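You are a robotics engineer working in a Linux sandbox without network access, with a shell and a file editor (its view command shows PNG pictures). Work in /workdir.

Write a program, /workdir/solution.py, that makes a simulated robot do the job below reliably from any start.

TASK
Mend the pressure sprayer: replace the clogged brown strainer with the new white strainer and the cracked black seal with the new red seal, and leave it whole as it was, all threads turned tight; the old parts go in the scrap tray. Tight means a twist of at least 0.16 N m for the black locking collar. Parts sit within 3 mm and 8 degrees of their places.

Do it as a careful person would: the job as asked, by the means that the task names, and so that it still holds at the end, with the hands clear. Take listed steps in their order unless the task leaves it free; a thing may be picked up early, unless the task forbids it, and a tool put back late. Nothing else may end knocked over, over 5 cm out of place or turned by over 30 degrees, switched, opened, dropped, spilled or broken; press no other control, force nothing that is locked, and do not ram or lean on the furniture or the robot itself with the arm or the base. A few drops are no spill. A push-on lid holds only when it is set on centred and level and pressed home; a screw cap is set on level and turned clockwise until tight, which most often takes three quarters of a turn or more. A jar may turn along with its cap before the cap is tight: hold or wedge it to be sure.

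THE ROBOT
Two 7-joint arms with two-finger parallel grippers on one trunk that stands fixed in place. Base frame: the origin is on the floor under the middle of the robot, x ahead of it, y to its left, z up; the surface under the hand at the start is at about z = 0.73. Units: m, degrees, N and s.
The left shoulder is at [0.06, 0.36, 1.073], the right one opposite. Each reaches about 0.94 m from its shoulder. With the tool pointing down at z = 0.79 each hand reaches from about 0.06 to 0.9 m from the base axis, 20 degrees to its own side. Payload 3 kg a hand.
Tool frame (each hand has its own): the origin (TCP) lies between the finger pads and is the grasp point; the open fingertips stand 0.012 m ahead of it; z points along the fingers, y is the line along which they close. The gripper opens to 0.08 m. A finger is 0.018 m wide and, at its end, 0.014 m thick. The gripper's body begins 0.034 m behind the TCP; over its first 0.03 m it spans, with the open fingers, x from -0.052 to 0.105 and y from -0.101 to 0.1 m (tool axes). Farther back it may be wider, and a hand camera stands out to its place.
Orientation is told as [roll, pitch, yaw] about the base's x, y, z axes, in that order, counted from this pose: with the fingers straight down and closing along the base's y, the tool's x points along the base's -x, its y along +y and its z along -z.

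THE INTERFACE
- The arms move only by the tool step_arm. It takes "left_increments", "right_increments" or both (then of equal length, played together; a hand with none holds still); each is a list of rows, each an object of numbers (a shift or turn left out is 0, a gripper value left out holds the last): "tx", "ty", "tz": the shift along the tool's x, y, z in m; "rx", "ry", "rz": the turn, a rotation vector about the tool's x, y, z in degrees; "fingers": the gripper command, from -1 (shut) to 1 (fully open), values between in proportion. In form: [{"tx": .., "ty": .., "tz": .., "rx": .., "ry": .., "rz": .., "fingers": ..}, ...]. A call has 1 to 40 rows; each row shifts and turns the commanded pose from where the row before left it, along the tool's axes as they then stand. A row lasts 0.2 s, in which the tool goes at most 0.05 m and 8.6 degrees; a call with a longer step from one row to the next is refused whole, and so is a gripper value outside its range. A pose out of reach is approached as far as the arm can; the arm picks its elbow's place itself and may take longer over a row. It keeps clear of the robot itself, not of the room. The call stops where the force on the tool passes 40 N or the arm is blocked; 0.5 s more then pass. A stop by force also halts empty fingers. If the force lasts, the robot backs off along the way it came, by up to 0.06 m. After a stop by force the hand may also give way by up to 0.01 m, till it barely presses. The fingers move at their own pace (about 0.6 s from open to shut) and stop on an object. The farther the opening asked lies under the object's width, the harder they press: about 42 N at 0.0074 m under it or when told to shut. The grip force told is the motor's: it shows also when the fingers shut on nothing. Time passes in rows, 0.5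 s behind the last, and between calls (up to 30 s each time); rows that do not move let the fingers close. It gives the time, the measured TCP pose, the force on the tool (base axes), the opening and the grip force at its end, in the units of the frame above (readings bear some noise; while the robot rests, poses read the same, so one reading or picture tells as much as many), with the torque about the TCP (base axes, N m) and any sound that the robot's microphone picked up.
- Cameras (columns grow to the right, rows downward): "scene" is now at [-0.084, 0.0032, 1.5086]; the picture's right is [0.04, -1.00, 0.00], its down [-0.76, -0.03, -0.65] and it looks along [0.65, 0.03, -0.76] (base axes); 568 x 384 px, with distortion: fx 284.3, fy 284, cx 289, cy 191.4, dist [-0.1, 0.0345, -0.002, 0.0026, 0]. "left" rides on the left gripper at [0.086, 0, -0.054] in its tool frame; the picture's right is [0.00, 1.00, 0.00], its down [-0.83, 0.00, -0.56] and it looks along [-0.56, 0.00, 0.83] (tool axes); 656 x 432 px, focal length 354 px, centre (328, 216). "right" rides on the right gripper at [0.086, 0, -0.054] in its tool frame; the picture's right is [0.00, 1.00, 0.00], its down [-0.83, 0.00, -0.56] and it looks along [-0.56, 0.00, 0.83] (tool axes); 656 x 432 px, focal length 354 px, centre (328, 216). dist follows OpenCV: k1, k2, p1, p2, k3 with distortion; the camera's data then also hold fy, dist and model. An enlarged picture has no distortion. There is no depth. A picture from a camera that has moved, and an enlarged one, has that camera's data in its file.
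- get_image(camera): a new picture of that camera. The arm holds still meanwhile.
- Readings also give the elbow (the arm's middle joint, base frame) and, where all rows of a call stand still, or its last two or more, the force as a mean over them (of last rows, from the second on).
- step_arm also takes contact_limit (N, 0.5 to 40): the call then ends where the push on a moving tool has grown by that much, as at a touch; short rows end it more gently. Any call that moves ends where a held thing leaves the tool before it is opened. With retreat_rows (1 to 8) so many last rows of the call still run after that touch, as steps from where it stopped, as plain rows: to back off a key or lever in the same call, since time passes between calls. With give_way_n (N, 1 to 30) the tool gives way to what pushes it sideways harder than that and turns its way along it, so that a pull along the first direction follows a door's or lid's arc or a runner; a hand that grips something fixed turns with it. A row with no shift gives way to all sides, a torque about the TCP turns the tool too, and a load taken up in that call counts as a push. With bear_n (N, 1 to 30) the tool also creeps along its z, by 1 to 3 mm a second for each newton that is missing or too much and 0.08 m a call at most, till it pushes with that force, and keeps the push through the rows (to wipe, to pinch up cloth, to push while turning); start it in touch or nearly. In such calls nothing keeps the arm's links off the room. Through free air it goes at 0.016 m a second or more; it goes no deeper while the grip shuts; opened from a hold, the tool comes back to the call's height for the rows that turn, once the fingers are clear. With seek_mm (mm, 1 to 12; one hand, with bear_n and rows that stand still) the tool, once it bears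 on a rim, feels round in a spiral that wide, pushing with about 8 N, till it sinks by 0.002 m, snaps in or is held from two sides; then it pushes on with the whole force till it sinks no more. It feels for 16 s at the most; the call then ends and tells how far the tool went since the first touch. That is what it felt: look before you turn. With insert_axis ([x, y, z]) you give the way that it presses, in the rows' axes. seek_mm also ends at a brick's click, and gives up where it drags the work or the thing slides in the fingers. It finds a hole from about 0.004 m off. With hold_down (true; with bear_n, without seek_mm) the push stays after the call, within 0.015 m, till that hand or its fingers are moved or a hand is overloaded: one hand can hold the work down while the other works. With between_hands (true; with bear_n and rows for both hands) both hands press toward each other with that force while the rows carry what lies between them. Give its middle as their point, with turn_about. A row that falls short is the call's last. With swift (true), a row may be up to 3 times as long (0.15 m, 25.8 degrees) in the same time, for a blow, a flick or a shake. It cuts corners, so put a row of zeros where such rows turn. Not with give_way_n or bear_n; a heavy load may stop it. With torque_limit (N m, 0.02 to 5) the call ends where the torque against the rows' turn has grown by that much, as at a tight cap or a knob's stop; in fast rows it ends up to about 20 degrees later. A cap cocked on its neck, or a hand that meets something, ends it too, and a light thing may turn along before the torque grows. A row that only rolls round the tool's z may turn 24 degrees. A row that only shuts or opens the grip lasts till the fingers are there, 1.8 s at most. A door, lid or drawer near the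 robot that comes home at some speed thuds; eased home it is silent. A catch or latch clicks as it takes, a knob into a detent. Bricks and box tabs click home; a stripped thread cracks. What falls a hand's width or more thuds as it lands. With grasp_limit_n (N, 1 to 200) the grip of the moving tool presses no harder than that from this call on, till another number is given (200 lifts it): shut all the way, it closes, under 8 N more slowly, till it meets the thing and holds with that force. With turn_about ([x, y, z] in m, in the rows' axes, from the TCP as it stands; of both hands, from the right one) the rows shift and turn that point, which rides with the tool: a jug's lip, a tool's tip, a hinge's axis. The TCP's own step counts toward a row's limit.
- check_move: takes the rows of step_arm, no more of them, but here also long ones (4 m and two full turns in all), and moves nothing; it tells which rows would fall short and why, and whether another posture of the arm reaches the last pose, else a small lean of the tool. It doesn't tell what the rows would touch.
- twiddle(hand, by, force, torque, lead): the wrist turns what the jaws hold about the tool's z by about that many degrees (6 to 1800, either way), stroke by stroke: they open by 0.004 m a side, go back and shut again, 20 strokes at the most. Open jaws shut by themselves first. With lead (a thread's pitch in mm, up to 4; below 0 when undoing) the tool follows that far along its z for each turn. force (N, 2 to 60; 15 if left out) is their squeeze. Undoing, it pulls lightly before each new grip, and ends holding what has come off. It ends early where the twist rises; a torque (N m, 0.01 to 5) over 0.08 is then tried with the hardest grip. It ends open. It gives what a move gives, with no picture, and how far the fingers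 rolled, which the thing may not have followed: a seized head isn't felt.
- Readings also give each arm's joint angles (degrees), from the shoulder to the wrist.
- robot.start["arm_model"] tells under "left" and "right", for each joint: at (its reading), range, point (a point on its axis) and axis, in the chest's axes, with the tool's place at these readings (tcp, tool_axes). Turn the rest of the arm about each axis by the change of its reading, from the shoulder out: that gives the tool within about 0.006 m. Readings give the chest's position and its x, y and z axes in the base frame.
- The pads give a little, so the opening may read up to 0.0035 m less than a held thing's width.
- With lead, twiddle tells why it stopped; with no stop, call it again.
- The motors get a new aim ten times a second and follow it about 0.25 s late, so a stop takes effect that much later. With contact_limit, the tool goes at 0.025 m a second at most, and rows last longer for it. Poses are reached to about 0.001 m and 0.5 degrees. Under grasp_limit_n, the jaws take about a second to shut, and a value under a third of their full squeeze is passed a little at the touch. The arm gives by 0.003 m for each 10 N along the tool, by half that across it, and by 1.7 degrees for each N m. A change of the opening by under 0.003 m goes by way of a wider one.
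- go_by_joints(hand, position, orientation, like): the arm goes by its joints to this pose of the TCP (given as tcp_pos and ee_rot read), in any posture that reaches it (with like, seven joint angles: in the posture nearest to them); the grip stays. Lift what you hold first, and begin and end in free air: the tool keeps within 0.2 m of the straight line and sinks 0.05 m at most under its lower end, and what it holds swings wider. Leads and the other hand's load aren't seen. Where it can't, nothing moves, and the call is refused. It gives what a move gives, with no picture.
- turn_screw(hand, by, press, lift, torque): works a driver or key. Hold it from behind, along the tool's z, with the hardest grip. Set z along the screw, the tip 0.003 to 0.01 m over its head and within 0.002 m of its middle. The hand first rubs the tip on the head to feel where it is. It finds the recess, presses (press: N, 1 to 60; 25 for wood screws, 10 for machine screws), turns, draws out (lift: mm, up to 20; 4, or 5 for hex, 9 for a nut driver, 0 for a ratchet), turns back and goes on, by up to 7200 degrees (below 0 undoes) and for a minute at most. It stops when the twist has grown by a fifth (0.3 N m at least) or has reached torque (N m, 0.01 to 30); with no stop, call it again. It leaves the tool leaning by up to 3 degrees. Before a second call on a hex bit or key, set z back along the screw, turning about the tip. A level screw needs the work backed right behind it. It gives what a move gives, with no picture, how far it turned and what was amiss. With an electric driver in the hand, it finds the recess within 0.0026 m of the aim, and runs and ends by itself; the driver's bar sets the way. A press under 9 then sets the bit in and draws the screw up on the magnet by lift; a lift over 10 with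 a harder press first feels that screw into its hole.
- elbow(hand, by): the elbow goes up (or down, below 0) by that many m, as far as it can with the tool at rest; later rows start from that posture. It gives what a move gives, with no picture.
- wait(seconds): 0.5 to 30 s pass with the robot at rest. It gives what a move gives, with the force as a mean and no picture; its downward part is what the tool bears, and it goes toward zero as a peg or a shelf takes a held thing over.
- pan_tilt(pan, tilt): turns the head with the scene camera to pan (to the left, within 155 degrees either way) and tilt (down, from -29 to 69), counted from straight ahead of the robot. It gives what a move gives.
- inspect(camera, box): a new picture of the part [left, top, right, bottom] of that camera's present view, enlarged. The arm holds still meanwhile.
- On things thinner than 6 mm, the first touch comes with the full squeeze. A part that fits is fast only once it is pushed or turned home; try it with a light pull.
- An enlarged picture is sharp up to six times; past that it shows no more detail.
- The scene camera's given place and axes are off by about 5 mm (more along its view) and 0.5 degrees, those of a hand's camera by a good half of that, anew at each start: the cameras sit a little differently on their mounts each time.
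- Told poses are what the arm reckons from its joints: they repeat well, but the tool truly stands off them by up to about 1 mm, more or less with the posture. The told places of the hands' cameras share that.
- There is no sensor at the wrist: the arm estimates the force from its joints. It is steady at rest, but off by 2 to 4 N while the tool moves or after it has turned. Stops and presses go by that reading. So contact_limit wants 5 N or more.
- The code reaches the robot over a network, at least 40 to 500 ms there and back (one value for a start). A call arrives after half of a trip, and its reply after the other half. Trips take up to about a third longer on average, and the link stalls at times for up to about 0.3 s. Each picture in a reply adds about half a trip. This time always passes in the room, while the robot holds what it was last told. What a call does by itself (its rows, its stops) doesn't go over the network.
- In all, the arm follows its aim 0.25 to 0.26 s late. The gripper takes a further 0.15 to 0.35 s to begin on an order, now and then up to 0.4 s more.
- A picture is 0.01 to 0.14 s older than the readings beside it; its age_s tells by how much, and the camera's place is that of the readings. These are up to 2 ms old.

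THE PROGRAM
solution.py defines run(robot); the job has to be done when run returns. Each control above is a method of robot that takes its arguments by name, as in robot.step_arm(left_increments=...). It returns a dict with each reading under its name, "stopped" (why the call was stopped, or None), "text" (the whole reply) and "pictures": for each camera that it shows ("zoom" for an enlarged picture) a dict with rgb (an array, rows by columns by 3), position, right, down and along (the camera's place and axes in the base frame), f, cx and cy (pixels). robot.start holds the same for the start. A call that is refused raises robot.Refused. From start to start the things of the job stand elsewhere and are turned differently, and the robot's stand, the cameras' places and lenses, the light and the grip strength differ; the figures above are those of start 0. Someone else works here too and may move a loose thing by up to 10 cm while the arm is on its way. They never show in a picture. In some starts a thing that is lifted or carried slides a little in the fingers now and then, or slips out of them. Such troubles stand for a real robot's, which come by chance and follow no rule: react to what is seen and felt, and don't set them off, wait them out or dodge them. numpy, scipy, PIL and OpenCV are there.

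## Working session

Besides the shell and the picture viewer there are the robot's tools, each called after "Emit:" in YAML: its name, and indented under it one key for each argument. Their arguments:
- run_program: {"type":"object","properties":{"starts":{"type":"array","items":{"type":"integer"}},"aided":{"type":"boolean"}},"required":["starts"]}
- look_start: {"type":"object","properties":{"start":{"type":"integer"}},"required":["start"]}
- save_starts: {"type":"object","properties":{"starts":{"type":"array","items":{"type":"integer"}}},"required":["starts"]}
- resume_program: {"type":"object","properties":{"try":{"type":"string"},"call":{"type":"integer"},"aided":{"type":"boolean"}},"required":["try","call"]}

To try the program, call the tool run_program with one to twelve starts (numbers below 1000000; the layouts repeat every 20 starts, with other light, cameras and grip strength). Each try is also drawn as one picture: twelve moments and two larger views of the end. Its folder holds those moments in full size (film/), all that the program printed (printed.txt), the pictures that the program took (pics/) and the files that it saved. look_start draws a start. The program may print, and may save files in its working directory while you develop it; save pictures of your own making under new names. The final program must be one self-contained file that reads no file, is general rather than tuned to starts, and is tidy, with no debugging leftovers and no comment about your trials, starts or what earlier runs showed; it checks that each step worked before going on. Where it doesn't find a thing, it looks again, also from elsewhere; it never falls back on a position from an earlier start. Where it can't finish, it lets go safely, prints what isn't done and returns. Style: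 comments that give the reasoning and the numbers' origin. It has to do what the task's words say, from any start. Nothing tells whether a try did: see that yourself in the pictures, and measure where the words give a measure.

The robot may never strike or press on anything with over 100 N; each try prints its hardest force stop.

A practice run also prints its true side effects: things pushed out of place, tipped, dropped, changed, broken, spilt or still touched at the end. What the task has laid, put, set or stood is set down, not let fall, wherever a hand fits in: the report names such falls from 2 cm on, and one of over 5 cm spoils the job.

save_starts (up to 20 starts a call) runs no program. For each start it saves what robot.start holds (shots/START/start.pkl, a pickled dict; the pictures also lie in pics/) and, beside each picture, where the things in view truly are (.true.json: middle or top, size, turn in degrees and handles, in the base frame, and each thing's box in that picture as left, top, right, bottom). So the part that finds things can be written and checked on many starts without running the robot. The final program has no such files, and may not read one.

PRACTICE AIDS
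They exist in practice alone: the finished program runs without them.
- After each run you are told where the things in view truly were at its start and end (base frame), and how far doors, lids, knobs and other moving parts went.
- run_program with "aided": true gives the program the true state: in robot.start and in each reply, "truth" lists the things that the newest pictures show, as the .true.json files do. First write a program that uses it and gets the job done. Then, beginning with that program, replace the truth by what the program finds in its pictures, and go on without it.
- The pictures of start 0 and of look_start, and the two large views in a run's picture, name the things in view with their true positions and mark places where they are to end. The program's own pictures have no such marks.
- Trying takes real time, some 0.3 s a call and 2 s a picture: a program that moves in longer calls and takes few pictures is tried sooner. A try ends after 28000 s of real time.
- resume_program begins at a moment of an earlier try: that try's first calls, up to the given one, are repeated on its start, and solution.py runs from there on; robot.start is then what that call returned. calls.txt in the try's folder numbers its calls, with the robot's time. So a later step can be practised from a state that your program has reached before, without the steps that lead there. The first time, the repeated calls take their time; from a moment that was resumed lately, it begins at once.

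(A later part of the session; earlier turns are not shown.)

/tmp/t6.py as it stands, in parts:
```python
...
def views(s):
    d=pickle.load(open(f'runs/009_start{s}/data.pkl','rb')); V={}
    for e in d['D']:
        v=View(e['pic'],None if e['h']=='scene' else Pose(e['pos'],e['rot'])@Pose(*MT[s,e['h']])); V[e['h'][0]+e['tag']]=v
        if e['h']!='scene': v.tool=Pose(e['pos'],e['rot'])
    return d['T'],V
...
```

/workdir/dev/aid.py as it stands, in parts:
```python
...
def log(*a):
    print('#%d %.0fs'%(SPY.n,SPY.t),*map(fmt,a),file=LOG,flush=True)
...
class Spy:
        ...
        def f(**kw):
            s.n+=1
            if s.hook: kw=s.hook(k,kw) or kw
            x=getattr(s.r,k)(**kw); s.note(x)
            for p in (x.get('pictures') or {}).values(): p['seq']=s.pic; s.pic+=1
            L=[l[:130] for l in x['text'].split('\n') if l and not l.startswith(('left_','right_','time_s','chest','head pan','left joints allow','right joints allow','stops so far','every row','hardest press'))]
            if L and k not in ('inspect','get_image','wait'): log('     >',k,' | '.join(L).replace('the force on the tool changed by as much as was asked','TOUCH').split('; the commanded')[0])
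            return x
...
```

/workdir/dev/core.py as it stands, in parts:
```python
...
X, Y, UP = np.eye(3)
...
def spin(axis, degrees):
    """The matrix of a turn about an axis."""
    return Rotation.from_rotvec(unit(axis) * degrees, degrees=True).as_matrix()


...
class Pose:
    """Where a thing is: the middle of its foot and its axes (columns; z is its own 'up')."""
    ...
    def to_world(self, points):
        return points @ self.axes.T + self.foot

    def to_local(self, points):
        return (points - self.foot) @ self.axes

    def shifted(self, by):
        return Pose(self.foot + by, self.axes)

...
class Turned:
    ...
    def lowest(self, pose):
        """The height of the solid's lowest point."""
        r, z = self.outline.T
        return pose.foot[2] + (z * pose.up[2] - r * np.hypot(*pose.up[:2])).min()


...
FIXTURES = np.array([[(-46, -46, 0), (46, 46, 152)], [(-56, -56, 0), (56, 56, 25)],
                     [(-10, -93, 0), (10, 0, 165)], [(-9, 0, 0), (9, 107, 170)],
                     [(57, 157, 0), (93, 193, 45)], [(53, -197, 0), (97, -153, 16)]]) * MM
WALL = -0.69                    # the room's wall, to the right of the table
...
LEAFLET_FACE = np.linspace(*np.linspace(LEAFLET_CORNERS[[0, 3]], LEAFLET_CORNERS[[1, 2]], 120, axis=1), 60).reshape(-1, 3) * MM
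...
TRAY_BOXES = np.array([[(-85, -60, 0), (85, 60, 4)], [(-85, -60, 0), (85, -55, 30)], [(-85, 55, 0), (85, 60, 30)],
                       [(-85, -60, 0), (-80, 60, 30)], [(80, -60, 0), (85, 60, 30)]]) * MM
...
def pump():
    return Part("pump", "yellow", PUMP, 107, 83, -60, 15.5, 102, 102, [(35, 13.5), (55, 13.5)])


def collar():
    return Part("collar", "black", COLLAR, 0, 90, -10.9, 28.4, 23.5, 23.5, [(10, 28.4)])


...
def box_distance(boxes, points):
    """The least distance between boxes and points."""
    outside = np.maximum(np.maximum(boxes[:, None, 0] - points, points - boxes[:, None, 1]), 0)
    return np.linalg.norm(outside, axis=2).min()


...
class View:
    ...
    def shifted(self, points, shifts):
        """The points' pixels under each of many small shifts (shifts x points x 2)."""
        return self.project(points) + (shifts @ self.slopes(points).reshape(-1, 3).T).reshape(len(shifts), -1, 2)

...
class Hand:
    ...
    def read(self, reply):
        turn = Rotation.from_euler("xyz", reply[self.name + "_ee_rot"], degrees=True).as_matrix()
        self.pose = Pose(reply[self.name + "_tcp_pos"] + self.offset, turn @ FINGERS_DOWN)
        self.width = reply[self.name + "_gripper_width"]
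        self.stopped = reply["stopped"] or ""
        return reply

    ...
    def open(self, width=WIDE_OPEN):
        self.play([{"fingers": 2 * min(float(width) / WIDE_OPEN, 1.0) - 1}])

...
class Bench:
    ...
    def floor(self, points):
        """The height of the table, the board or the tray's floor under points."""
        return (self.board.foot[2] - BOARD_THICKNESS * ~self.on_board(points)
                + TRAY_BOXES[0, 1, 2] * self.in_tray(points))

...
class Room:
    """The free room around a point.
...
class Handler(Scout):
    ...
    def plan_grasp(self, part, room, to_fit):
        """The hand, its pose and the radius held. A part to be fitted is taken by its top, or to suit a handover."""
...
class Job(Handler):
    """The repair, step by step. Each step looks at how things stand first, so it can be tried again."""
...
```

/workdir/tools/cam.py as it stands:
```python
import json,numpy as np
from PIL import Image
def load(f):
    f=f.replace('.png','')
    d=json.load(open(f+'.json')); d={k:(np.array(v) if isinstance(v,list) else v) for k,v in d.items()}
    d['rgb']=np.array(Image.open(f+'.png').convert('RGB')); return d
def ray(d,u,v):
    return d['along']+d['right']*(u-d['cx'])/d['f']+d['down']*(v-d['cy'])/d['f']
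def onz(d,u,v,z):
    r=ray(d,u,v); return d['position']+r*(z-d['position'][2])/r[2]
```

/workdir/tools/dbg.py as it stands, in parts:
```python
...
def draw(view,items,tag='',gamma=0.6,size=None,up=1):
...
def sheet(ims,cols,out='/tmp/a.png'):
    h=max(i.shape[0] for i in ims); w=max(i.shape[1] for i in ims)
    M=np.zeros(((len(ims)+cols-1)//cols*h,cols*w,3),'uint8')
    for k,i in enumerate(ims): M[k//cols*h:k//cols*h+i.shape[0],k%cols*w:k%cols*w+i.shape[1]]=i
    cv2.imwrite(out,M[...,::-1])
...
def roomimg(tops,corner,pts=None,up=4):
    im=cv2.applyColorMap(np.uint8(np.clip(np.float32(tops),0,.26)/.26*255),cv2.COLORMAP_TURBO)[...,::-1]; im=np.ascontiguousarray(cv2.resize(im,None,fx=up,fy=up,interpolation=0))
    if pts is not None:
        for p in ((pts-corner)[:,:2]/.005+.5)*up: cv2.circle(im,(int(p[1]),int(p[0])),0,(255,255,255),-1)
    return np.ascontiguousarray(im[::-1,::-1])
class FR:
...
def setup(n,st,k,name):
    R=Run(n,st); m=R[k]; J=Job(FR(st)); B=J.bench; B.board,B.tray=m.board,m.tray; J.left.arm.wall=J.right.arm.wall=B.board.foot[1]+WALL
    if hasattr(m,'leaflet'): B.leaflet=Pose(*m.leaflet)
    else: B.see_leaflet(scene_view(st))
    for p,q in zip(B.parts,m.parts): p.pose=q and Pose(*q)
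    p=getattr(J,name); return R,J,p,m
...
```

Emit:
run_program:
  starts: [40,41,45,46,50,53]
  aided: true

```text
start 40: the program ran to its end; ended at 773 s after 568 calls; force stops 0; side effects: none; picture: runs/019_start40/film.png
truly, at the start (base frame, m): new white strainer middle [0.665, -0.042, 0.78], turned 158.0 degrees; new red seal middle [0.627, -0.21, 0.744], turned -49.0 degrees; yellow-handled air pump middle [0.555, 0.09, 0.917], turned -90.0 degrees; black locking collar middle [0.555, 0.09, 0.922], turned -90.0 degrees; scrap tray top [0.483, -0.115, 0.742], turned -90.0 degrees; pressure sprayer tank middle [0.555, 0.097, 0.826], turned -90.0 degrees; white spray button middle [0.662, -0.305, 0.839], slid to -0.0 (shut 0.0, open 0.005); sprayer repair board middle [0.545, 0.09, 0.756], turned -90.0 degrees; white spray head middle [0.662, -0.305, 0.807], turned 70.0 degrees; pink spray button middle [0.732, -0.332, 0.837], slid to -0.0 (shut 0.0, open 0.005); pink spray head middle [0.732, -0.332, 0.805], turned -140.0 degrees; blue spray button middle [0.67, 0.5, 0.837], slid to -0.0 (shut 0.0, open 0.005)
truly, at the end (base frame, m): new white strainer middle [0.556, 0.09, 0.881], turned 94.0 degrees; new red seal middle [0.555, 0.089, 0.926], turned -152.0 degrees; yellow-handled air pump middle [0.556, 0.089, 0.917], turned -13.0 degrees; black locking collar middle [0.555, 0.09, 0.922], turned -3.0 degrees; clogged brown strainer middle [0.485, -0.066, 0.784], turned -154.0 degrees; cracked black seal middle [0.484, -0.125, 0.748], turned 152.0 degrees; scrap tray top [0.483, -0.115, 0.742], turned -90.0 degrees
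truly, parts that move: white spray button slides from 0 (shut) to 5 (open) mm: -0 at the start, -0 to -0 on the way, -0 at the end; pink spray button slides from 0 (shut) to 5 (open) mm: -0 at the start, -0 to -0 on the way, -0 at the end; blue spray button slides from 0 (shut) to 5 (open) mm: -0 at the start, -0 to -0 on the way, -0 at the end; dip tube of the white head turns from -32 (shut) to 32 (open) degrees: -0.1 at the start, -0.1 to -0.1 on the way, -0.1 at the end; green spray button slides from 0 (shut) to 5 (open) mm: -0 at the start, -0 to -0 on the way, -0 at the end; purple spray button slides from 0 (shut) to 5 (open) mm: -0 at the start, -0 to -0 on the way, -0 at the end; flip lid of the solution bottle turns from 0 (shut) to 150 (open) degrees: -0 at the start, -0 to -0 on the way, -0 at the end; dip tube of the pink head turns from -32 (shut) to 32 (open) degrees: -0.1 at the start, -0.1 to -0.1 on the way, -0.1 at the end
Setback: the old strainer slipped out of the fingers.
Setback: the new seal slipped out of the fingers.
Setback: the pump slipped out of the fingers.
Setback: the collar slipped out of the fingers.
The sprayer is mended and the old parts are in the scrap tray.

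start 41: the program ran to its end; ended at 992 s after 750 calls; force stops 0; side effects: sprayer old strainer was dropped, not set down; picture: runs/019_start41/film.png
truly, at the start (base frame, m): new white strainer middle [0.547, 0.069, 0.78], turned -125.0 degrees; new red seal middle [0.53, -0.194, 0.744], turned -56.0 degrees; yellow-handled air pump middle [0.455, 0.09, 0.917], turned -90.0 degrees; black locking collar middle [0.455, 0.09, 0.922], turned -90.0 degrees; scrap tray top [0.383, -0.115, 0.742], turned -90.0 degrees; flip lid of the solution bottle middle [0.794, -0.339, 0.893], turned to -0.0 degrees (shut 0.0, open 150.0); white spray button middle [0.562, -0.305, 0.839], slid to -0.0 (shut 0.0, open 0.005); pink spray button middle [0.632, -0.332, 0.837], slid to -0.0 (shut 0.0, open 0.005); teal cap middle [0.794, -0.339, 0.883], turned 160.0 degrees; purple spray button middle [0.689, -0.323, 0.837], slid to -0.0 (shut 0.0, open 0.005); white spray head middle [0.562, -0.305, 0.807], turned 70.0 degrees; pink spray head middle [0.632, -0.332, 0.805], turned -140.0 degrees; purple spray head middle [0.689, -0.323, 0.805], turned -30.0 degrees; pressure sprayer tank middle [0.455, 0.097, 0.826], turned -90.0 degrees; white-topped spray bottle middle [0.562, -0.305, 0.777], turned 70.0 degrees; pink-topped spray bottle middle [0.632, -0.332, 0.776], turned -140.0 degrees
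truly, at the end (base frame, m): new white strainer middle [0.455, 0.09, 0.881], turned 15.0 degrees; new red seal middle [0.455, 0.091, 0.926], turned -73.0 degrees; yellow-handled air pump middle [0.455, 0.09, 0.917], turned -9.0 degrees; black locking collar middle [0.395, 0.175, 0.767], turned -127.0 degrees; clogged brown strainer middle [0.362, -0.066, 0.784], turned -150.0 degrees; cracked black seal middle [0.383, -0.115, 0.748], turned 150.0 degrees; scrap tray top [0.383, -0.115, 0.742], turned -90.0 degrees; white spray button middle [0.562, -0.305, 0.839], slid to -0.0 (shut 0.0, open 0.005); white spray head middle [0.562, -0.305, 0.807], turned 70.0 degrees; blue spray button middle [0.57, 0.5, 0.837], slid to -0.0 (shut 0.0, open 0.005); blue spray head middle [0.57, 0.5, 0.805], turned 0.0 degrees; white suction hose middle [0.378, 0.465, 0.734]; pink spray button middle [0.632, -0.332, 0.837], slid to -0.0 (shut 0.0, open 0.005)
truly, parts that move: flip lid of the solution bottle turns from 0 (shut) to 150 (open) degrees: -0 at the start, -0 to -0 on the way, -0 at the end; white spray button slides from 0 (shut) to 5 (open) mm: -0 at the start, -0 to -0 on the way, -0 at the end; pink spray button slides from 0 (shut) to 5 (open) mm: -0 at the start, -0 to -0 on the way, -0 at the end; purple spray button slides from 0 (shut) to 5 (open) mm: -0 at the start, -0 to -0 on the way, -0 at the end; blue spray button slides from 0 (shut) to 5 (open) mm: -0 at the start, -0 to -0 on the way, -0 at the end; green spray button slides from 0 (shut) to 5 (open) mm: -0 at the start, -0 to -0 on the way, -0 at the end; dip tube of the white head turns from -32 (shut) to 32 (open) degrees: -0.1 at the start, -0.1 to -0.1 on the way, -0.1 at the end; dip tube of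 the pink head turns from -32 (shut) to 32 (open) degrees: -0.1 at the start, -0.1 to -0.1 on the way, -0.1 at the end
Setback: the old strainer slipped out of the fingers.
Setback: the new strainer slipped out of the fingers.
Setback: the collar slipped out of the fingers.
Setback: no hand can get at the collar.
Setback: no hand can get at the collar.
Setback: no hand can get at the collar.
Setback: no hand can get at the collar.
Setback: no hand can get at the collar.
Setback: no hand can get at the collar.
Setback: no hand can get at the collar.
Stopped: 8 tries went wrong. Not done: put back the collar, tighten the collar, check the scrap tray.

start 45: the program ran to its end; ended at 2029 s after 961 calls; force stops 0; side effects: sprayer collar on the floor; picture: runs/019_start45/film.png
truly, at the start (base frame, m): new white strainer middle [0.511, -0.173, 0.78], turned -143.0 degrees; new red seal middle [0.587, -0.031, 0.744], turned 75.0 degrees; yellow-handled air pump middle [0.455, 0.04, 0.917], turned -90.0 degrees; black locking collar middle [0.455, 0.04, 0.922], turned -90.0 degrees; scrap tray top [0.383, -0.165, 0.742], turned -90.0 degrees; pressure sprayer tank middle [0.455, 0.047, 0.826], turned -90.0 degrees; white spray button middle [0.562, -0.355, 0.839], slid to -0.0 (shut 0.0, open 0.005); white spray head middle [0.562, -0.355, 0.807], turned 70.0 degrees; pink spray button middle [0.632, -0.382, 0.837], slid to -0.0 (shut 0.0, open 0.005); sprayer repair board middle [0.445, 0.04, 0.756], turned -90.0 degrees; pink spray head middle [0.632, -0.382, 0.805], turned -140.0 degrees; purple spray button middle [0.689, -0.373, 0.837], slid to -0.0 (shut 0.0, open 0.005); blue spray button middle [0.57, 0.45, 0.837], slid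 to -0.0 (shut 0.0, open 0.005); white-topped spray bottle middle [0.562, -0.355, 0.777], turned 70.0 degrees; blue spray head middle [0.57, 0.45, 0.805], turned 0.0 degrees; purple spray head middle [0.689, -0.373, 0.805], turned -30.0 degrees
truly, at the end (base frame, m): new white strainer middle [0.456, 0.04, 0.881], turned -87.0 degrees; new red seal middle [0.456, 0.04, 0.926], turned 101.0 degrees; yellow-handled air pump middle [0.456, 0.04, 0.917], turned -18.0 degrees; black locking collar middle [0.262, 0.266, 0.018], turned 98.0 degrees; clogged brown strainer middle [0.383, -0.116, 0.784], turned -142.0 degrees; cracked black seal middle [0.382, -0.165, 0.748], turned 151.0 degrees; scrap tray top [0.383, -0.165, 0.742], turned -90.0 degrees; white spray button middle [0.562, -0.355, 0.839], slid to -0.0 (shut 0.0, open 0.005); white spray head middle [0.562, -0.355, 0.807], turned 70.0 degrees; blue spray button middle [0.57, 0.45, 0.837], slid to -0.0 (shut 0.0, open 0.005); blue spray head middle [0.57, 0.45, 0.805], turned 0.0 degrees; white suction hose middle [0.378, 0.415, 0.734]; pink spray button middle [0.632, -0.382, 0.837], slid to -0.0 (shut 0.0, open 0.005); white suction hose middle [0.378, 0.493, 0.734]
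truly, parts that move: white spray button slides from 0 (shut) to 5 (open) mm: -0 at the start, -0 to -0 on the way, -0 at the end; pink spray button slides from 0 (shut) to 5 (open) mm: -0 at the start, -0 to -0 on the way, -0 at the end; purple spray button slides from 0 (shut) to 5 (open) mm: -0 at the start, -0 to -0 on the way, -0 at the end; blue spray button slides from 0 (shut) to 5 (open) mm: -0 at the start, -0 to -0 on the way, -0 at the end; dip tube of the white head turns from -32 (shut) to 32 (open) degrees: -0.1 at the start, -0.1 to -0.1 on the way, -0.1 at the end; green spray button slides from 0 (shut) to 5 (open) mm: -0 at the start, -0 to -0 on the way, -0 at the end; flip lid of the solution bottle turns from 0 (shut) to 150 (open) degrees: -0 at the start, -0 to -0 on the way, -0 at the end; dip tube of the pink head turns from -32 (shut) to 32 (open) degrees: -0.1 at the start, -0.1 to -0.1 on the way, -0.1 at the end
Setback: the new strainer is no longer where it was.
Setback: the new seal slipped out of the fingers.
Setback: the collar slipped out of the fingers.
Setback: the collar was not found.
Setback: the collar was not found.
Setback: the collar was not found.
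Setback: the collar was not found.
Setback: the collar was not found.
Setback: the collar was not found.
Setback: the collar was not found.
Stopped: 8 tries went wrong. Not done: put back the collar, tighten the collar, check the scrap tray.

start 46: the program ran to its end; ended at 836 s after 557 calls; force stops 0; side effects: none; picture: runs/019_start46/film.png
truly, at the start (base frame, m): new white strainer middle [0.742, -0.137, 0.78], turned -13.0 degrees; new red seal middle [0.643, -0.169, 0.744], turned -141.0 degrees; yellow-handled air pump middle [0.605, 0.14, 0.917], turned -90.0 degrees; black locking collar middle [0.605, 0.14, 0.922], turned -90.0 degrees; scrap tray top [0.533, -0.065, 0.742], turned -90.0 degrees; blue spray button middle [0.72, 0.55, 0.837], slid to -0.0 (shut 0.0, open 0.005); pressure sprayer tank middle [0.605, 0.147, 0.826], turned -90.0 degrees; blue spray head middle [0.72, 0.55, 0.805], turned 0.0 degrees; white spray button middle [0.712, -0.255, 0.839], slid to -0.0 (shut 0.0, open 0.005); orange hose coupling middle [0.648, 0.495, 0.737], turned -90.0 degrees; white spray head middle [0.712, -0.255, 0.807], turned 70.0 degrees; white suction hose middle [0.528, 0.515, 0.734]; orange hose coupling middle [0.648, 0.534, 0.737], turned -90.0 degrees; blue-topped spray bottle middle [0.72, 0.55, 0.776], turned 0.0 degrees; sprayer repair board middle [0.595, 0.14, 0.756], turned -90.0 degrees; green spray button middle [0.83, 0.57, 0.839], slid to -0.0 (shut 0.0, open 0.005)
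truly, at the end (base frame, m): yellow-handled air pump middle [0.605, 0.14, 0.917], turned -11.0 degrees; black locking collar middle [0.605, 0.14, 0.922], turned -1.0 degrees; clogged brown strainer middle [0.534, -0.017, 0.784], turned -149.0 degrees; cracked black seal middle [0.532, -0.064, 0.748], turned -89.0 degrees; scrap tray top [0.533, -0.065, 0.742], turned -90.0 degrees
truly, parts that move: blue spray button slides from 0 (shut) to 5 (open) mm: -0 at the start, -0 to -0 on the way, -0 at the end; white spray button slides from 0 (shut) to 5 (open) mm: -0 at the start, -0 to -0 on the way, -0 at the end; green spray button slides from 0 (shut) to 5 (open) mm: -0 at the start, -0 to -0 on the way, -0 at the end; pink spray button slides from 0 (shut) to 5 (open) mm: -0 at the start, -0 to -0 on the way, -0 at the end; dip tube of the white head turns from -32 (shut) to 32 (open) degrees: -0.1 at the start, -0.1 to -0.1 on the way, -0.1 at the end; purple spray button slides from 0 (shut) to 5 (open) mm: -0 at the start, -0 to -0 on the way, -0 at the end; flip lid of the solution bottle turns from 0 (shut) to 150 (open) degrees: -0 at the start, -0 to -0 on the way, -0 at the end; dip tube of the green head turns from -32 (shut) to 32 (open) degrees: -0.1 at the start, -0.1 to -0.1 on the way, -0.1 at the end
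Setback: the pump slipped out of the fingers.
Setback: the old seal slipped out of the fingers.
Setback: the collar slipped out of the fingers.
The sprayer is mended and the old parts are in the scrap tray.

start 50: the program ran to its end; ended at 887 s after 616 calls; force stops 0; side effects: sprayer old seal was dropped, not set down; picture: runs/019_start50/film.png
truly, at the start (base frame, m): new white strainer middle [0.565, -0.008, 0.78], turned 178.0 degrees; new red seal middle [0.548, -0.157, 0.744], turned -39.0 degrees; yellow-handled air pump middle [0.455, 0.14, 0.917], turned -90.0 degrees; black locking collar middle [0.455, 0.14, 0.922], turned -90.0 degrees; scrap tray top [0.383, -0.065, 0.742], turned -90.0 degrees; white spray button middle [0.562, -0.255, 0.839], slid to -0.0 (shut 0.0, open 0.005); white spray head middle [0.562, -0.255, 0.807], turned 70.0 degrees; pink spray button middle [0.632, -0.282, 0.837], slid to -0.0 (shut 0.0, open 0.005); pink spray head middle [0.632, -0.282, 0.805], turned -140.0 degrees; purple spray button middle [0.689, -0.273, 0.837], slid to -0.0 (shut 0.0, open 0.005); pressure sprayer tank middle [0.455, 0.147, 0.826], turned -90.0 degrees; white-topped spray bottle middle [0.562, -0.255, 0.777], turned 70.0 degrees; purple spray head middle [0.689, -0.273, 0.805], turned -30.0 degrees; dip tube of the white head middle [0.562, -0.251, 0.756], turned to -0.1 degrees (shut -32.0, open 32.0); pink-topped spray bottle middle [0.632, -0.282, 0.776], turned -140.0 degrees; flip lid of the solution bottle middle [0.794, -0.289, 0.893], turned to -0.0 degrees (shut 0.0, open 150.0)
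truly, at the end (base frame, m): new white strainer middle [0.455, 0.14, 0.881], turned 134.0 degrees; yellow-handled air pump middle [0.456, 0.139, 0.917], turned -3.0 degrees; black locking collar middle [0.455, 0.14, 0.922], turned 39.0 degrees; clogged brown strainer middle [0.373, -0.065, 0.784], turned -162.0 degrees; cracked black seal middle [0.404, -0.011, 0.748], turned -88.0 degrees; scrap tray top [0.383, -0.065, 0.742], turned -90.0 degrees; white spray button middle [0.562, -0.255, 0.839], slid to -0.0 (shut 0.0, open 0.005); white spray head middle [0.562, -0.255, 0.807], turned 70.0 degrees; pressure sprayer tank middle [0.455, 0.147, 0.826], turned -91.0 degrees; blue spray button middle [0.57, 0.55, 0.837], slid to -0.0 (shut 0.0, open 0.005)
truly, parts that move: white spray button slides from 0 (shut) to 5 (open) mm: -0 at the start, -0 to -0 on the way, -0 at the end; pink spray button slides from 0 (shut) to 5 (open) mm: -0 at the start, -0 to -0 on the way, -0 at the end; purple spray button slides from 0 (shut) to 5 (open) mm: -0 at the start, -0 to -0 on the way, -0 at the end; dip tube of the white head turns from -32 (shut) to 32 (open) degrees: -0.1 at the start, -0.1 to -0.1 on the way, -0.1 at the end; flip lid of the solution bottle turns from 0 (shut) to 150 (open) degrees: -0 at the start, -0 to -0 on the way, -0 at the end; dip tube of the pink head turns from -32 (shut) to 32 (open) degrees: -0.1 at the start, -0.1 to -0.1 on the way, -0.1 at the end; blue spray button slides from 0 (shut) to 5 (open) mm: -0 at the start, -0 to -0 on the way, -0 at the end; green spray button slides from 0 (shut) to 5 (open) mm: -0 at the start, -0 to -0 on the way, -0 at the end
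Setback: the pump slipped out of the fingers.
Setback: the old seal slipped out of the fingers.
Setback: the new strainer slipped out of the fingers.
Setback: the new seal slipped out of the fingers.
Setback: the collar slipped out of the fingers.
The sprayer is mended and the old parts are in the scrap tray.

start 53: the program ran to its end; ended at 1894 s after 1278 calls; force stops 0; side effects: sprayer old seal was dropped, not set down; picture: runs/019_start53/film.png
truly, at the start (base frame, m): new white strainer middle [0.739, 0.009, 0.78], turned -47.0 degrees; new red seal middle [0.732, 0.089, 0.744], turned 128.0 degrees; yellow-handled air pump middle [0.605, 0.14, 0.917], turned -90.0 degrees; black locking collar middle [0.605, 0.14, 0.922], turned -90.0 degrees; scrap tray top [0.533, -0.065, 0.742], turned -90.0 degrees; white spray button middle [0.712, -0.255, 0.839], slid to -0.0 (shut 0.0, open 0.005); white spray head middle [0.712, -0.255, 0.807], turned 70.0 degrees; pink spray button middle [0.782, -0.282, 0.837], slid to -0.0 (shut 0.0, open 0.005); pink spray head middle [0.782, -0.282, 0.805], turned -140.0 degrees; scrap tray middle [0.533, -0.065, 0.753], turned -90.0 degrees; pressure sprayer tank middle [0.605, 0.147, 0.826], turned -90.0 degrees; white-topped spray bottle middle [0.712, -0.255, 0.777], turned 70.0 degrees; purple spray button middle [0.839, -0.273, 0.837], slid to -0.0 (shut 0.0, open 0.005); dip tube of the white head middle [0.712, -0.251, 0.756], turned to -0.1 degrees (shut -32.0, open 32.0); purple spray head middle [0.839, -0.273, 0.805], turned -30.0 degrees; pink-topped spray bottle middle [0.782, -0.282, 0.776], turned -140.0 degrees
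truly, at the end (base frame, m): new white strainer middle [0.606, 0.14, 0.881], turned 0.0 degrees; new red seal middle [0.606, 0.14, 0.926], turned 87.0 degrees; yellow-handled air pump middle [0.626, 0.353, 0.759], turned -16.0 degrees; black locking collar middle [0.579, 0.34, 0.756], turned -56.0 degrees; clogged brown strainer middle [0.537, -0.102, 0.763], turned -76.0 degrees; cracked black seal middle [0.541, -0.042, 0.748], turned -91.0 degrees; scrap tray top [0.533, -0.065, 0.742], turned -90.0 degrees
truly, parts that move: white spray button slides from 0 (shut) to 5 (open) mm: -0 at the start, -0 to -0 on the way, -0 at the end; pink spray button slides from 0 (shut) to 5 (open) mm: -0 at the start, -0 to -0 on the way, -0 at the end; purple spray button slides from 0 (shut) to 5 (open) mm: -0 at the start, -0 to -0 on the way, -0 at the end; dip tube of the white head turns from -32 (shut) to 32 (open) degrees: -0.1 at the start, -0.1 to -0.1 on the way, -0.1 at the end; blue spray button slides from 0 (shut) to 5 (open) mm: -0 at the start, -0 to -0 on the way, -0 at the end; green spray button slides from 0 (shut) to 5 (open) mm: -0 at the start, -0 to -0 on the way, -0 at the end; dip tube of the green head turns from -32 (shut) to 32 (open) degrees: -0.1 at the start, -0.1 to -0.1 on the way, -0.1 at the end; flip lid of the solution bottle turns from 0 (shut) to 150 (open) degrees: -0 at the start, -0 to -0 on the way, -0 at the end
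Setback: the collar slipped out of the fingers.
Setback: the pump slipped out of the fingers.
Setback: the old seal slipped out of the fingers.
Setback: the old strainer slipped out of the fingers.
Setback: no hand can get at the old strainer.
Setback: no hand can get at the old strainer.
Setback: no hand can get at the old strainer.
Setback: no hand can get at the old strainer.
Setback: no hand can get at the old strainer.
Setback: no hand can get at the old strainer.
Setback: no hand can get at the pump.
Setback: no hand can get at the pump.
Setback: no hand can get at the pump.
Setback: no hand can get at the pump.
Setback: no hand can get at the pump.
Setback: no hand can get at the pump.
Setback: no hand can get at the pump.
Setback: no hand can get at the pump.
Stopped: 8 tries went wrong. Not done: put back the pump, put back the collar, tighten the collar, check the scrap tray.
```

```bash
cd /workdir; grep -h DROP runs/019*/log.txt | cut -d' ' -f4- | tr '\n' ';'; echo; ./py - <<'EOF'
from dbg import *
import re
ims=[]; C=[]
for st,name in ((41,'collar'),(53,'old strainer'),(53,'pump')):
    L=open('runs/019_start%d/log.txt'%st).read().split('\n'); idx=[i for i,l in enumerate(L) if 'get at the '+name in l]
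    for i in idx[:2]:
        k=int(re.search(r'choose r(\d+)',L[i-1])[1]); l=[l for l in L[:i] if 'shown '+name+' OK' in l][-1]; kk=int(re.search(r'rec r(\d+)',l)[1]); print(l[:130])
        C.append((19,st,k,name.replace(' ','_'),kk))
    R,J,p,m=setup(19,st,k,name.replace(' ','_')); q=R[kk]
    ims+=[cv2.resize(m.views[0].rgb,(492,324)),draw(q.views[0],[(q.shape,q.pose,q.others)],size=(492,324)),roomimg(m.tops,m.corner,None,5)[140:-140,140:-140]]
print(C); sheet(ims,3)
EOF
```

```text
old strainer [-0.0 1.0 156.9];new seal [72.2 -300.2 161.3];pump [-0.5 0.4 218.3];collar [-30.0 200.4 262.2];old strainer [-92.3 -154.9 151.2];new strainer [92.0 -22.2 160.1];collar [-9.6 65.5 278.8];new seal [110.4 -61.4 233.8];collar [-1.9 22.0 284.1];pump [0.4 -0.3 195.9];old seal [-71.4 -205.0 108.9];collar [-28.9 200.0 237.5];pump [-0.9 1.0 219.2];old seal [-50.5 -150.5 229.4];new strainer [0.7 -1.2 179.3];new seal [92.1 -297.5 160.4];collar [-23.4 154.7 267.5];collar [0.6 1.0 254.6];pump [29.5 65.7 217.9];old seal [-63.1 -182.1 228.3];old strainer [-45.6 -155.5 197.6];
#459 632s    rec r133 shown collar OK 0.86 sc 0.58 0.61 tint 0.62 [-45.5 73.6 -147.0] tilt 90.44 err [-0.3 -0.3 0.1] ttilt 90
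#500 680s    rec r145 shown collar OK 0.68 sc 0.56 0.54 tint 0.85 [-68.7 100.0 -159.3] tilt 89.39 err [6.1 3.7 -11.9] ttilt 90
#455 703s    rec r82 shown old strainer OK 0.88 sc 0.60 0.41 tint 0.84 [-62.1 -172.2 -142.1] tilt 76.64 err [0.5 -0.9 0.6] ttilt 7
#525 806s    rec r95 shown old strainer OK 0.59 sc 0.58 0.46 tint 0.92 [-57.7 -171.6 -147.8] tilt 71.60 err [2.7 0.3 -1.5] ttilt 7
#1035 1559s    rec r210 shown pump OK 0.66 sc 0.59 0.20 tint 0.74 [24.6 151.7 -168.2] tilt 81.73 err [1.5 0.6 -4.2] ttilt 83
#1050 1576s    rec r219 shown pump OK 0.64 sc 0.58 0.19 tint 0.98 [25.6 151.5 -170.5] tilt 83.63 err [3.5 0.7 -8.6] ttilt 83
[(19, 41, 138, 'collar', 133), (19, 41, 155, 'collar', 145), (19, 53, 88, 'old_strainer', 82), (19, 53, 101, 'old_strainer', 95), (19, 53, 216, 'pump', 210), (19, 53, 225, 'pump', 219)]
```

View /tmp/a.png

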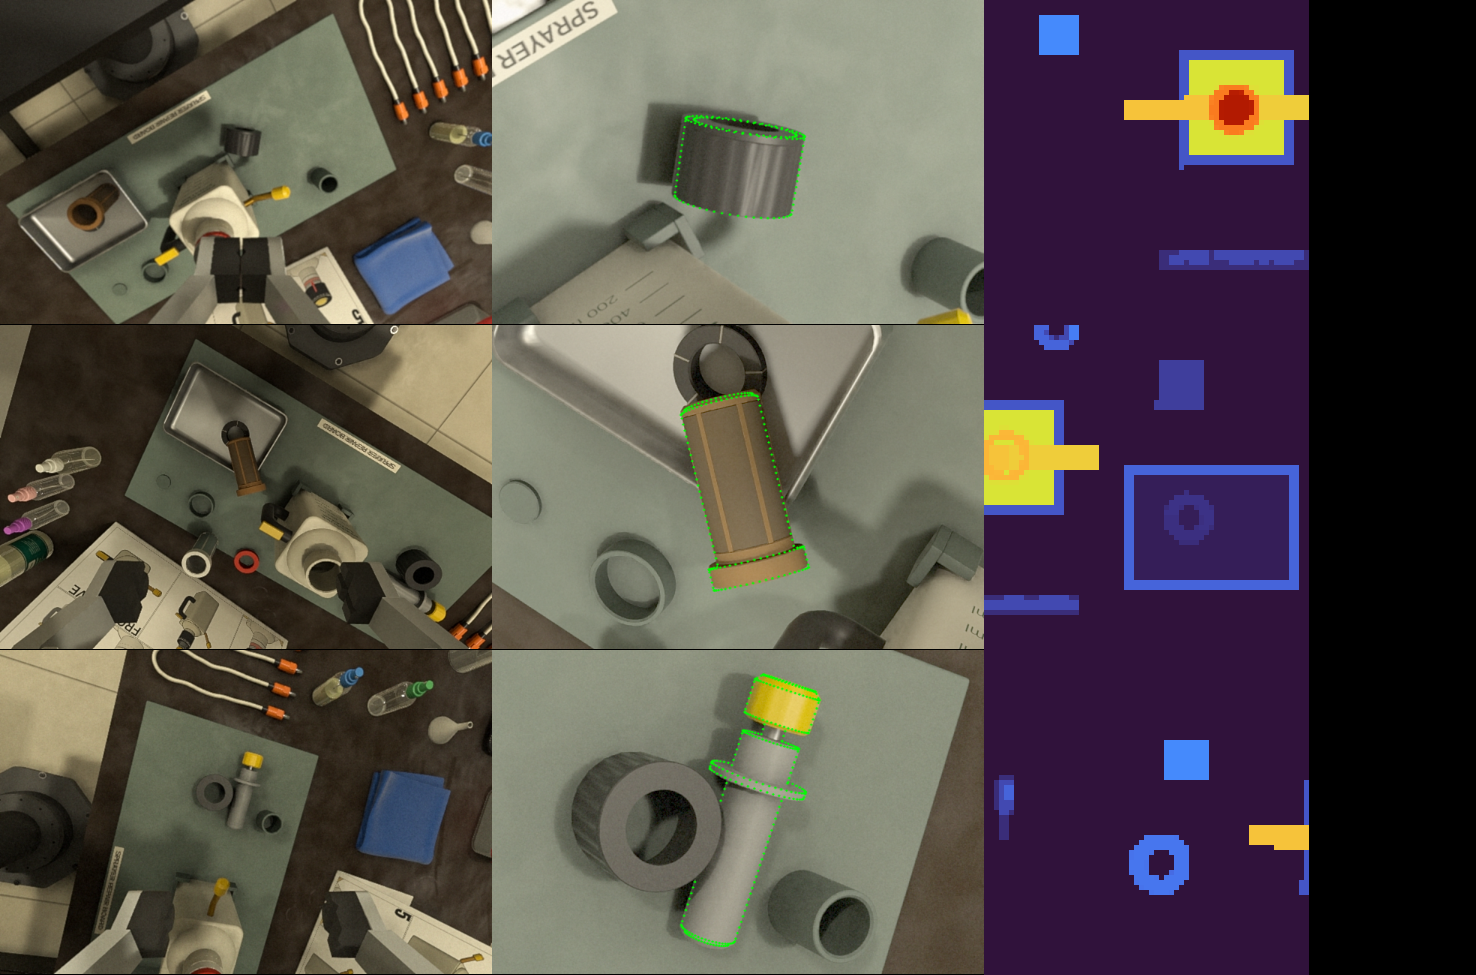

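```bash
cd /workdir && nproc && cat > tools/cover.py <<'EOF'
import os; os.environ['OMP_NUM_THREADS']=os.environ['OPENBLAS_NUM_THREADS']='1'
from dbg import *
from multiprocessing import Pool
cv2.setNumThreads(1)
class AllBare:
    def bare(s): return np.ones((4,4),'float32')
    def sees(s,p): return np.ones(len(p),bool)
    def project(s,p): return np.ones((len(p),2))
SB=int(sys.argv[1]) if len(sys.argv)>1 else 0
def one(a):
    name,lying,seed=a; rng=np.random.default_rng(seed)
    J=Job(FR(3)); B=J.bench; B.board=Pose([.505,.14,.738]); B.tray=Pose(B.board.foot+[-.072,-.205,0],spin(UP,90)); J.right.arm.wall=.14+WALL; J.setbacks=SB
    B.leaflet_face=lambda v:Pose(B.board.foot+[.215,-.08,-.008]).to_world(LEAFLET_FACE)
    if name!='collar': J.collar.pose=Pose(B.board.foot+[-.03,.2,0])
    if name not in('collar','pump'): J.pump.pose=B.stand
    p=getattr(J,name)
    while 1:
        ax=p.attitudes[int(rng.integers(2,38)) if lying else int(rng.integers(2))]
        m=B.board.foot+[rng.uniform(-.13,.13),rng.uniform(-.22,.22),0]; m[2]=B.floor(m); pose=Pose(-ax@p.shape.middle,ax); pose=pose.shifted(m-UP*p.shape.lowest(pose)); P=pose.to_world(p.skin)
        if box_distance(FIXTURES[[0,1,-2,-1]],B.board.to_local(P))>0 and box_distance(TRAY_BOXES[1:],B.tray.to_local(P))>0 and (name=='collar' or np.hypot(*(P-J.collar.pose.foot)[:,:2].T).min()>.029): break
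    p.pose=pose; room=Room(B,[AllBare()],m,p); t0=time.time()
    try: h,g,*r=J.plan_grasp(p,room,False); ok=1
    except Mishap: ok=0
    return ok,P-B.board.foot,time.time()-t0
if __name__=='__main__':
  ims=[]
  with Pool(4) as pool:
    for name,lying in (('new_seal',0),('collar',0),('collar',1),('new_strainer',1),('pump',1)):
        res=pool.map(one,[(name,lying,s) for s in range(60)]); print(name,lying,'%.2f'%np.mean([r[0] for r in res]),'t %.1f'%max(r[2] for r in res),flush=True)
        im=np.zeros((320,500,3),'uint8'); f=lambda p:(int(250-p[1]*900),int(160-p[0]*900))
        for lo,hi in FIXTURES: cv2.rectangle(im,f(lo),f(hi),(255,255,255))
        cv2.rectangle(im,f([-.132,-.29]),f([-.012,-.12]),(255,255,255))
        for ok,P,_ in res:
            cv2.polylines(im,[cv2.convexHull(np.array([f(p) for p in P]))],True,(0,70,0) if ok else (255,60,60))
        ims.append(im)
  sheet(ims,3)
EOF
time ./py tools/cover.py
```

```text
2
new_seal 0 0.38 t 2.1
collar 0 0.88 t 2.4
collar 1 0.68 t 0.7
new_strainer 1 0.60 t 1.0
pump 1 0.63 t 0.9
real	1m14.481s
user	2m21.431s
sys	0m2.497s
```

```bash
cd /workdir && ls && cat mk && wc -l src/*.py && ./mk final && wc -l solution.py
```

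```text
build.sh
dev
mk
pics
py
runs
shots
solution.py
src
start0
tools
#!/bin/bash
# ./mk [extra dev files]: dev build with logging;  ./mk final: clean build
cd /workdir; ./build.sh
if [ "$1" = final ]; then cp dev/core.py solution.py; else cat dev/core.py dev/aid.py "$@" > solution.py; fi
cd /tmp && python3 -c "import solution" && wc -l /workdir/solution.py
  189 src/a_head.py
  107 src/b_shapes.py
  239 src/c_vision.py
  318 src/d_hands.py
  173 src/e_bench.py
  758 src/f_job.py
 1784 total
1784 /workdir/solution.py
1784 solution.py
```

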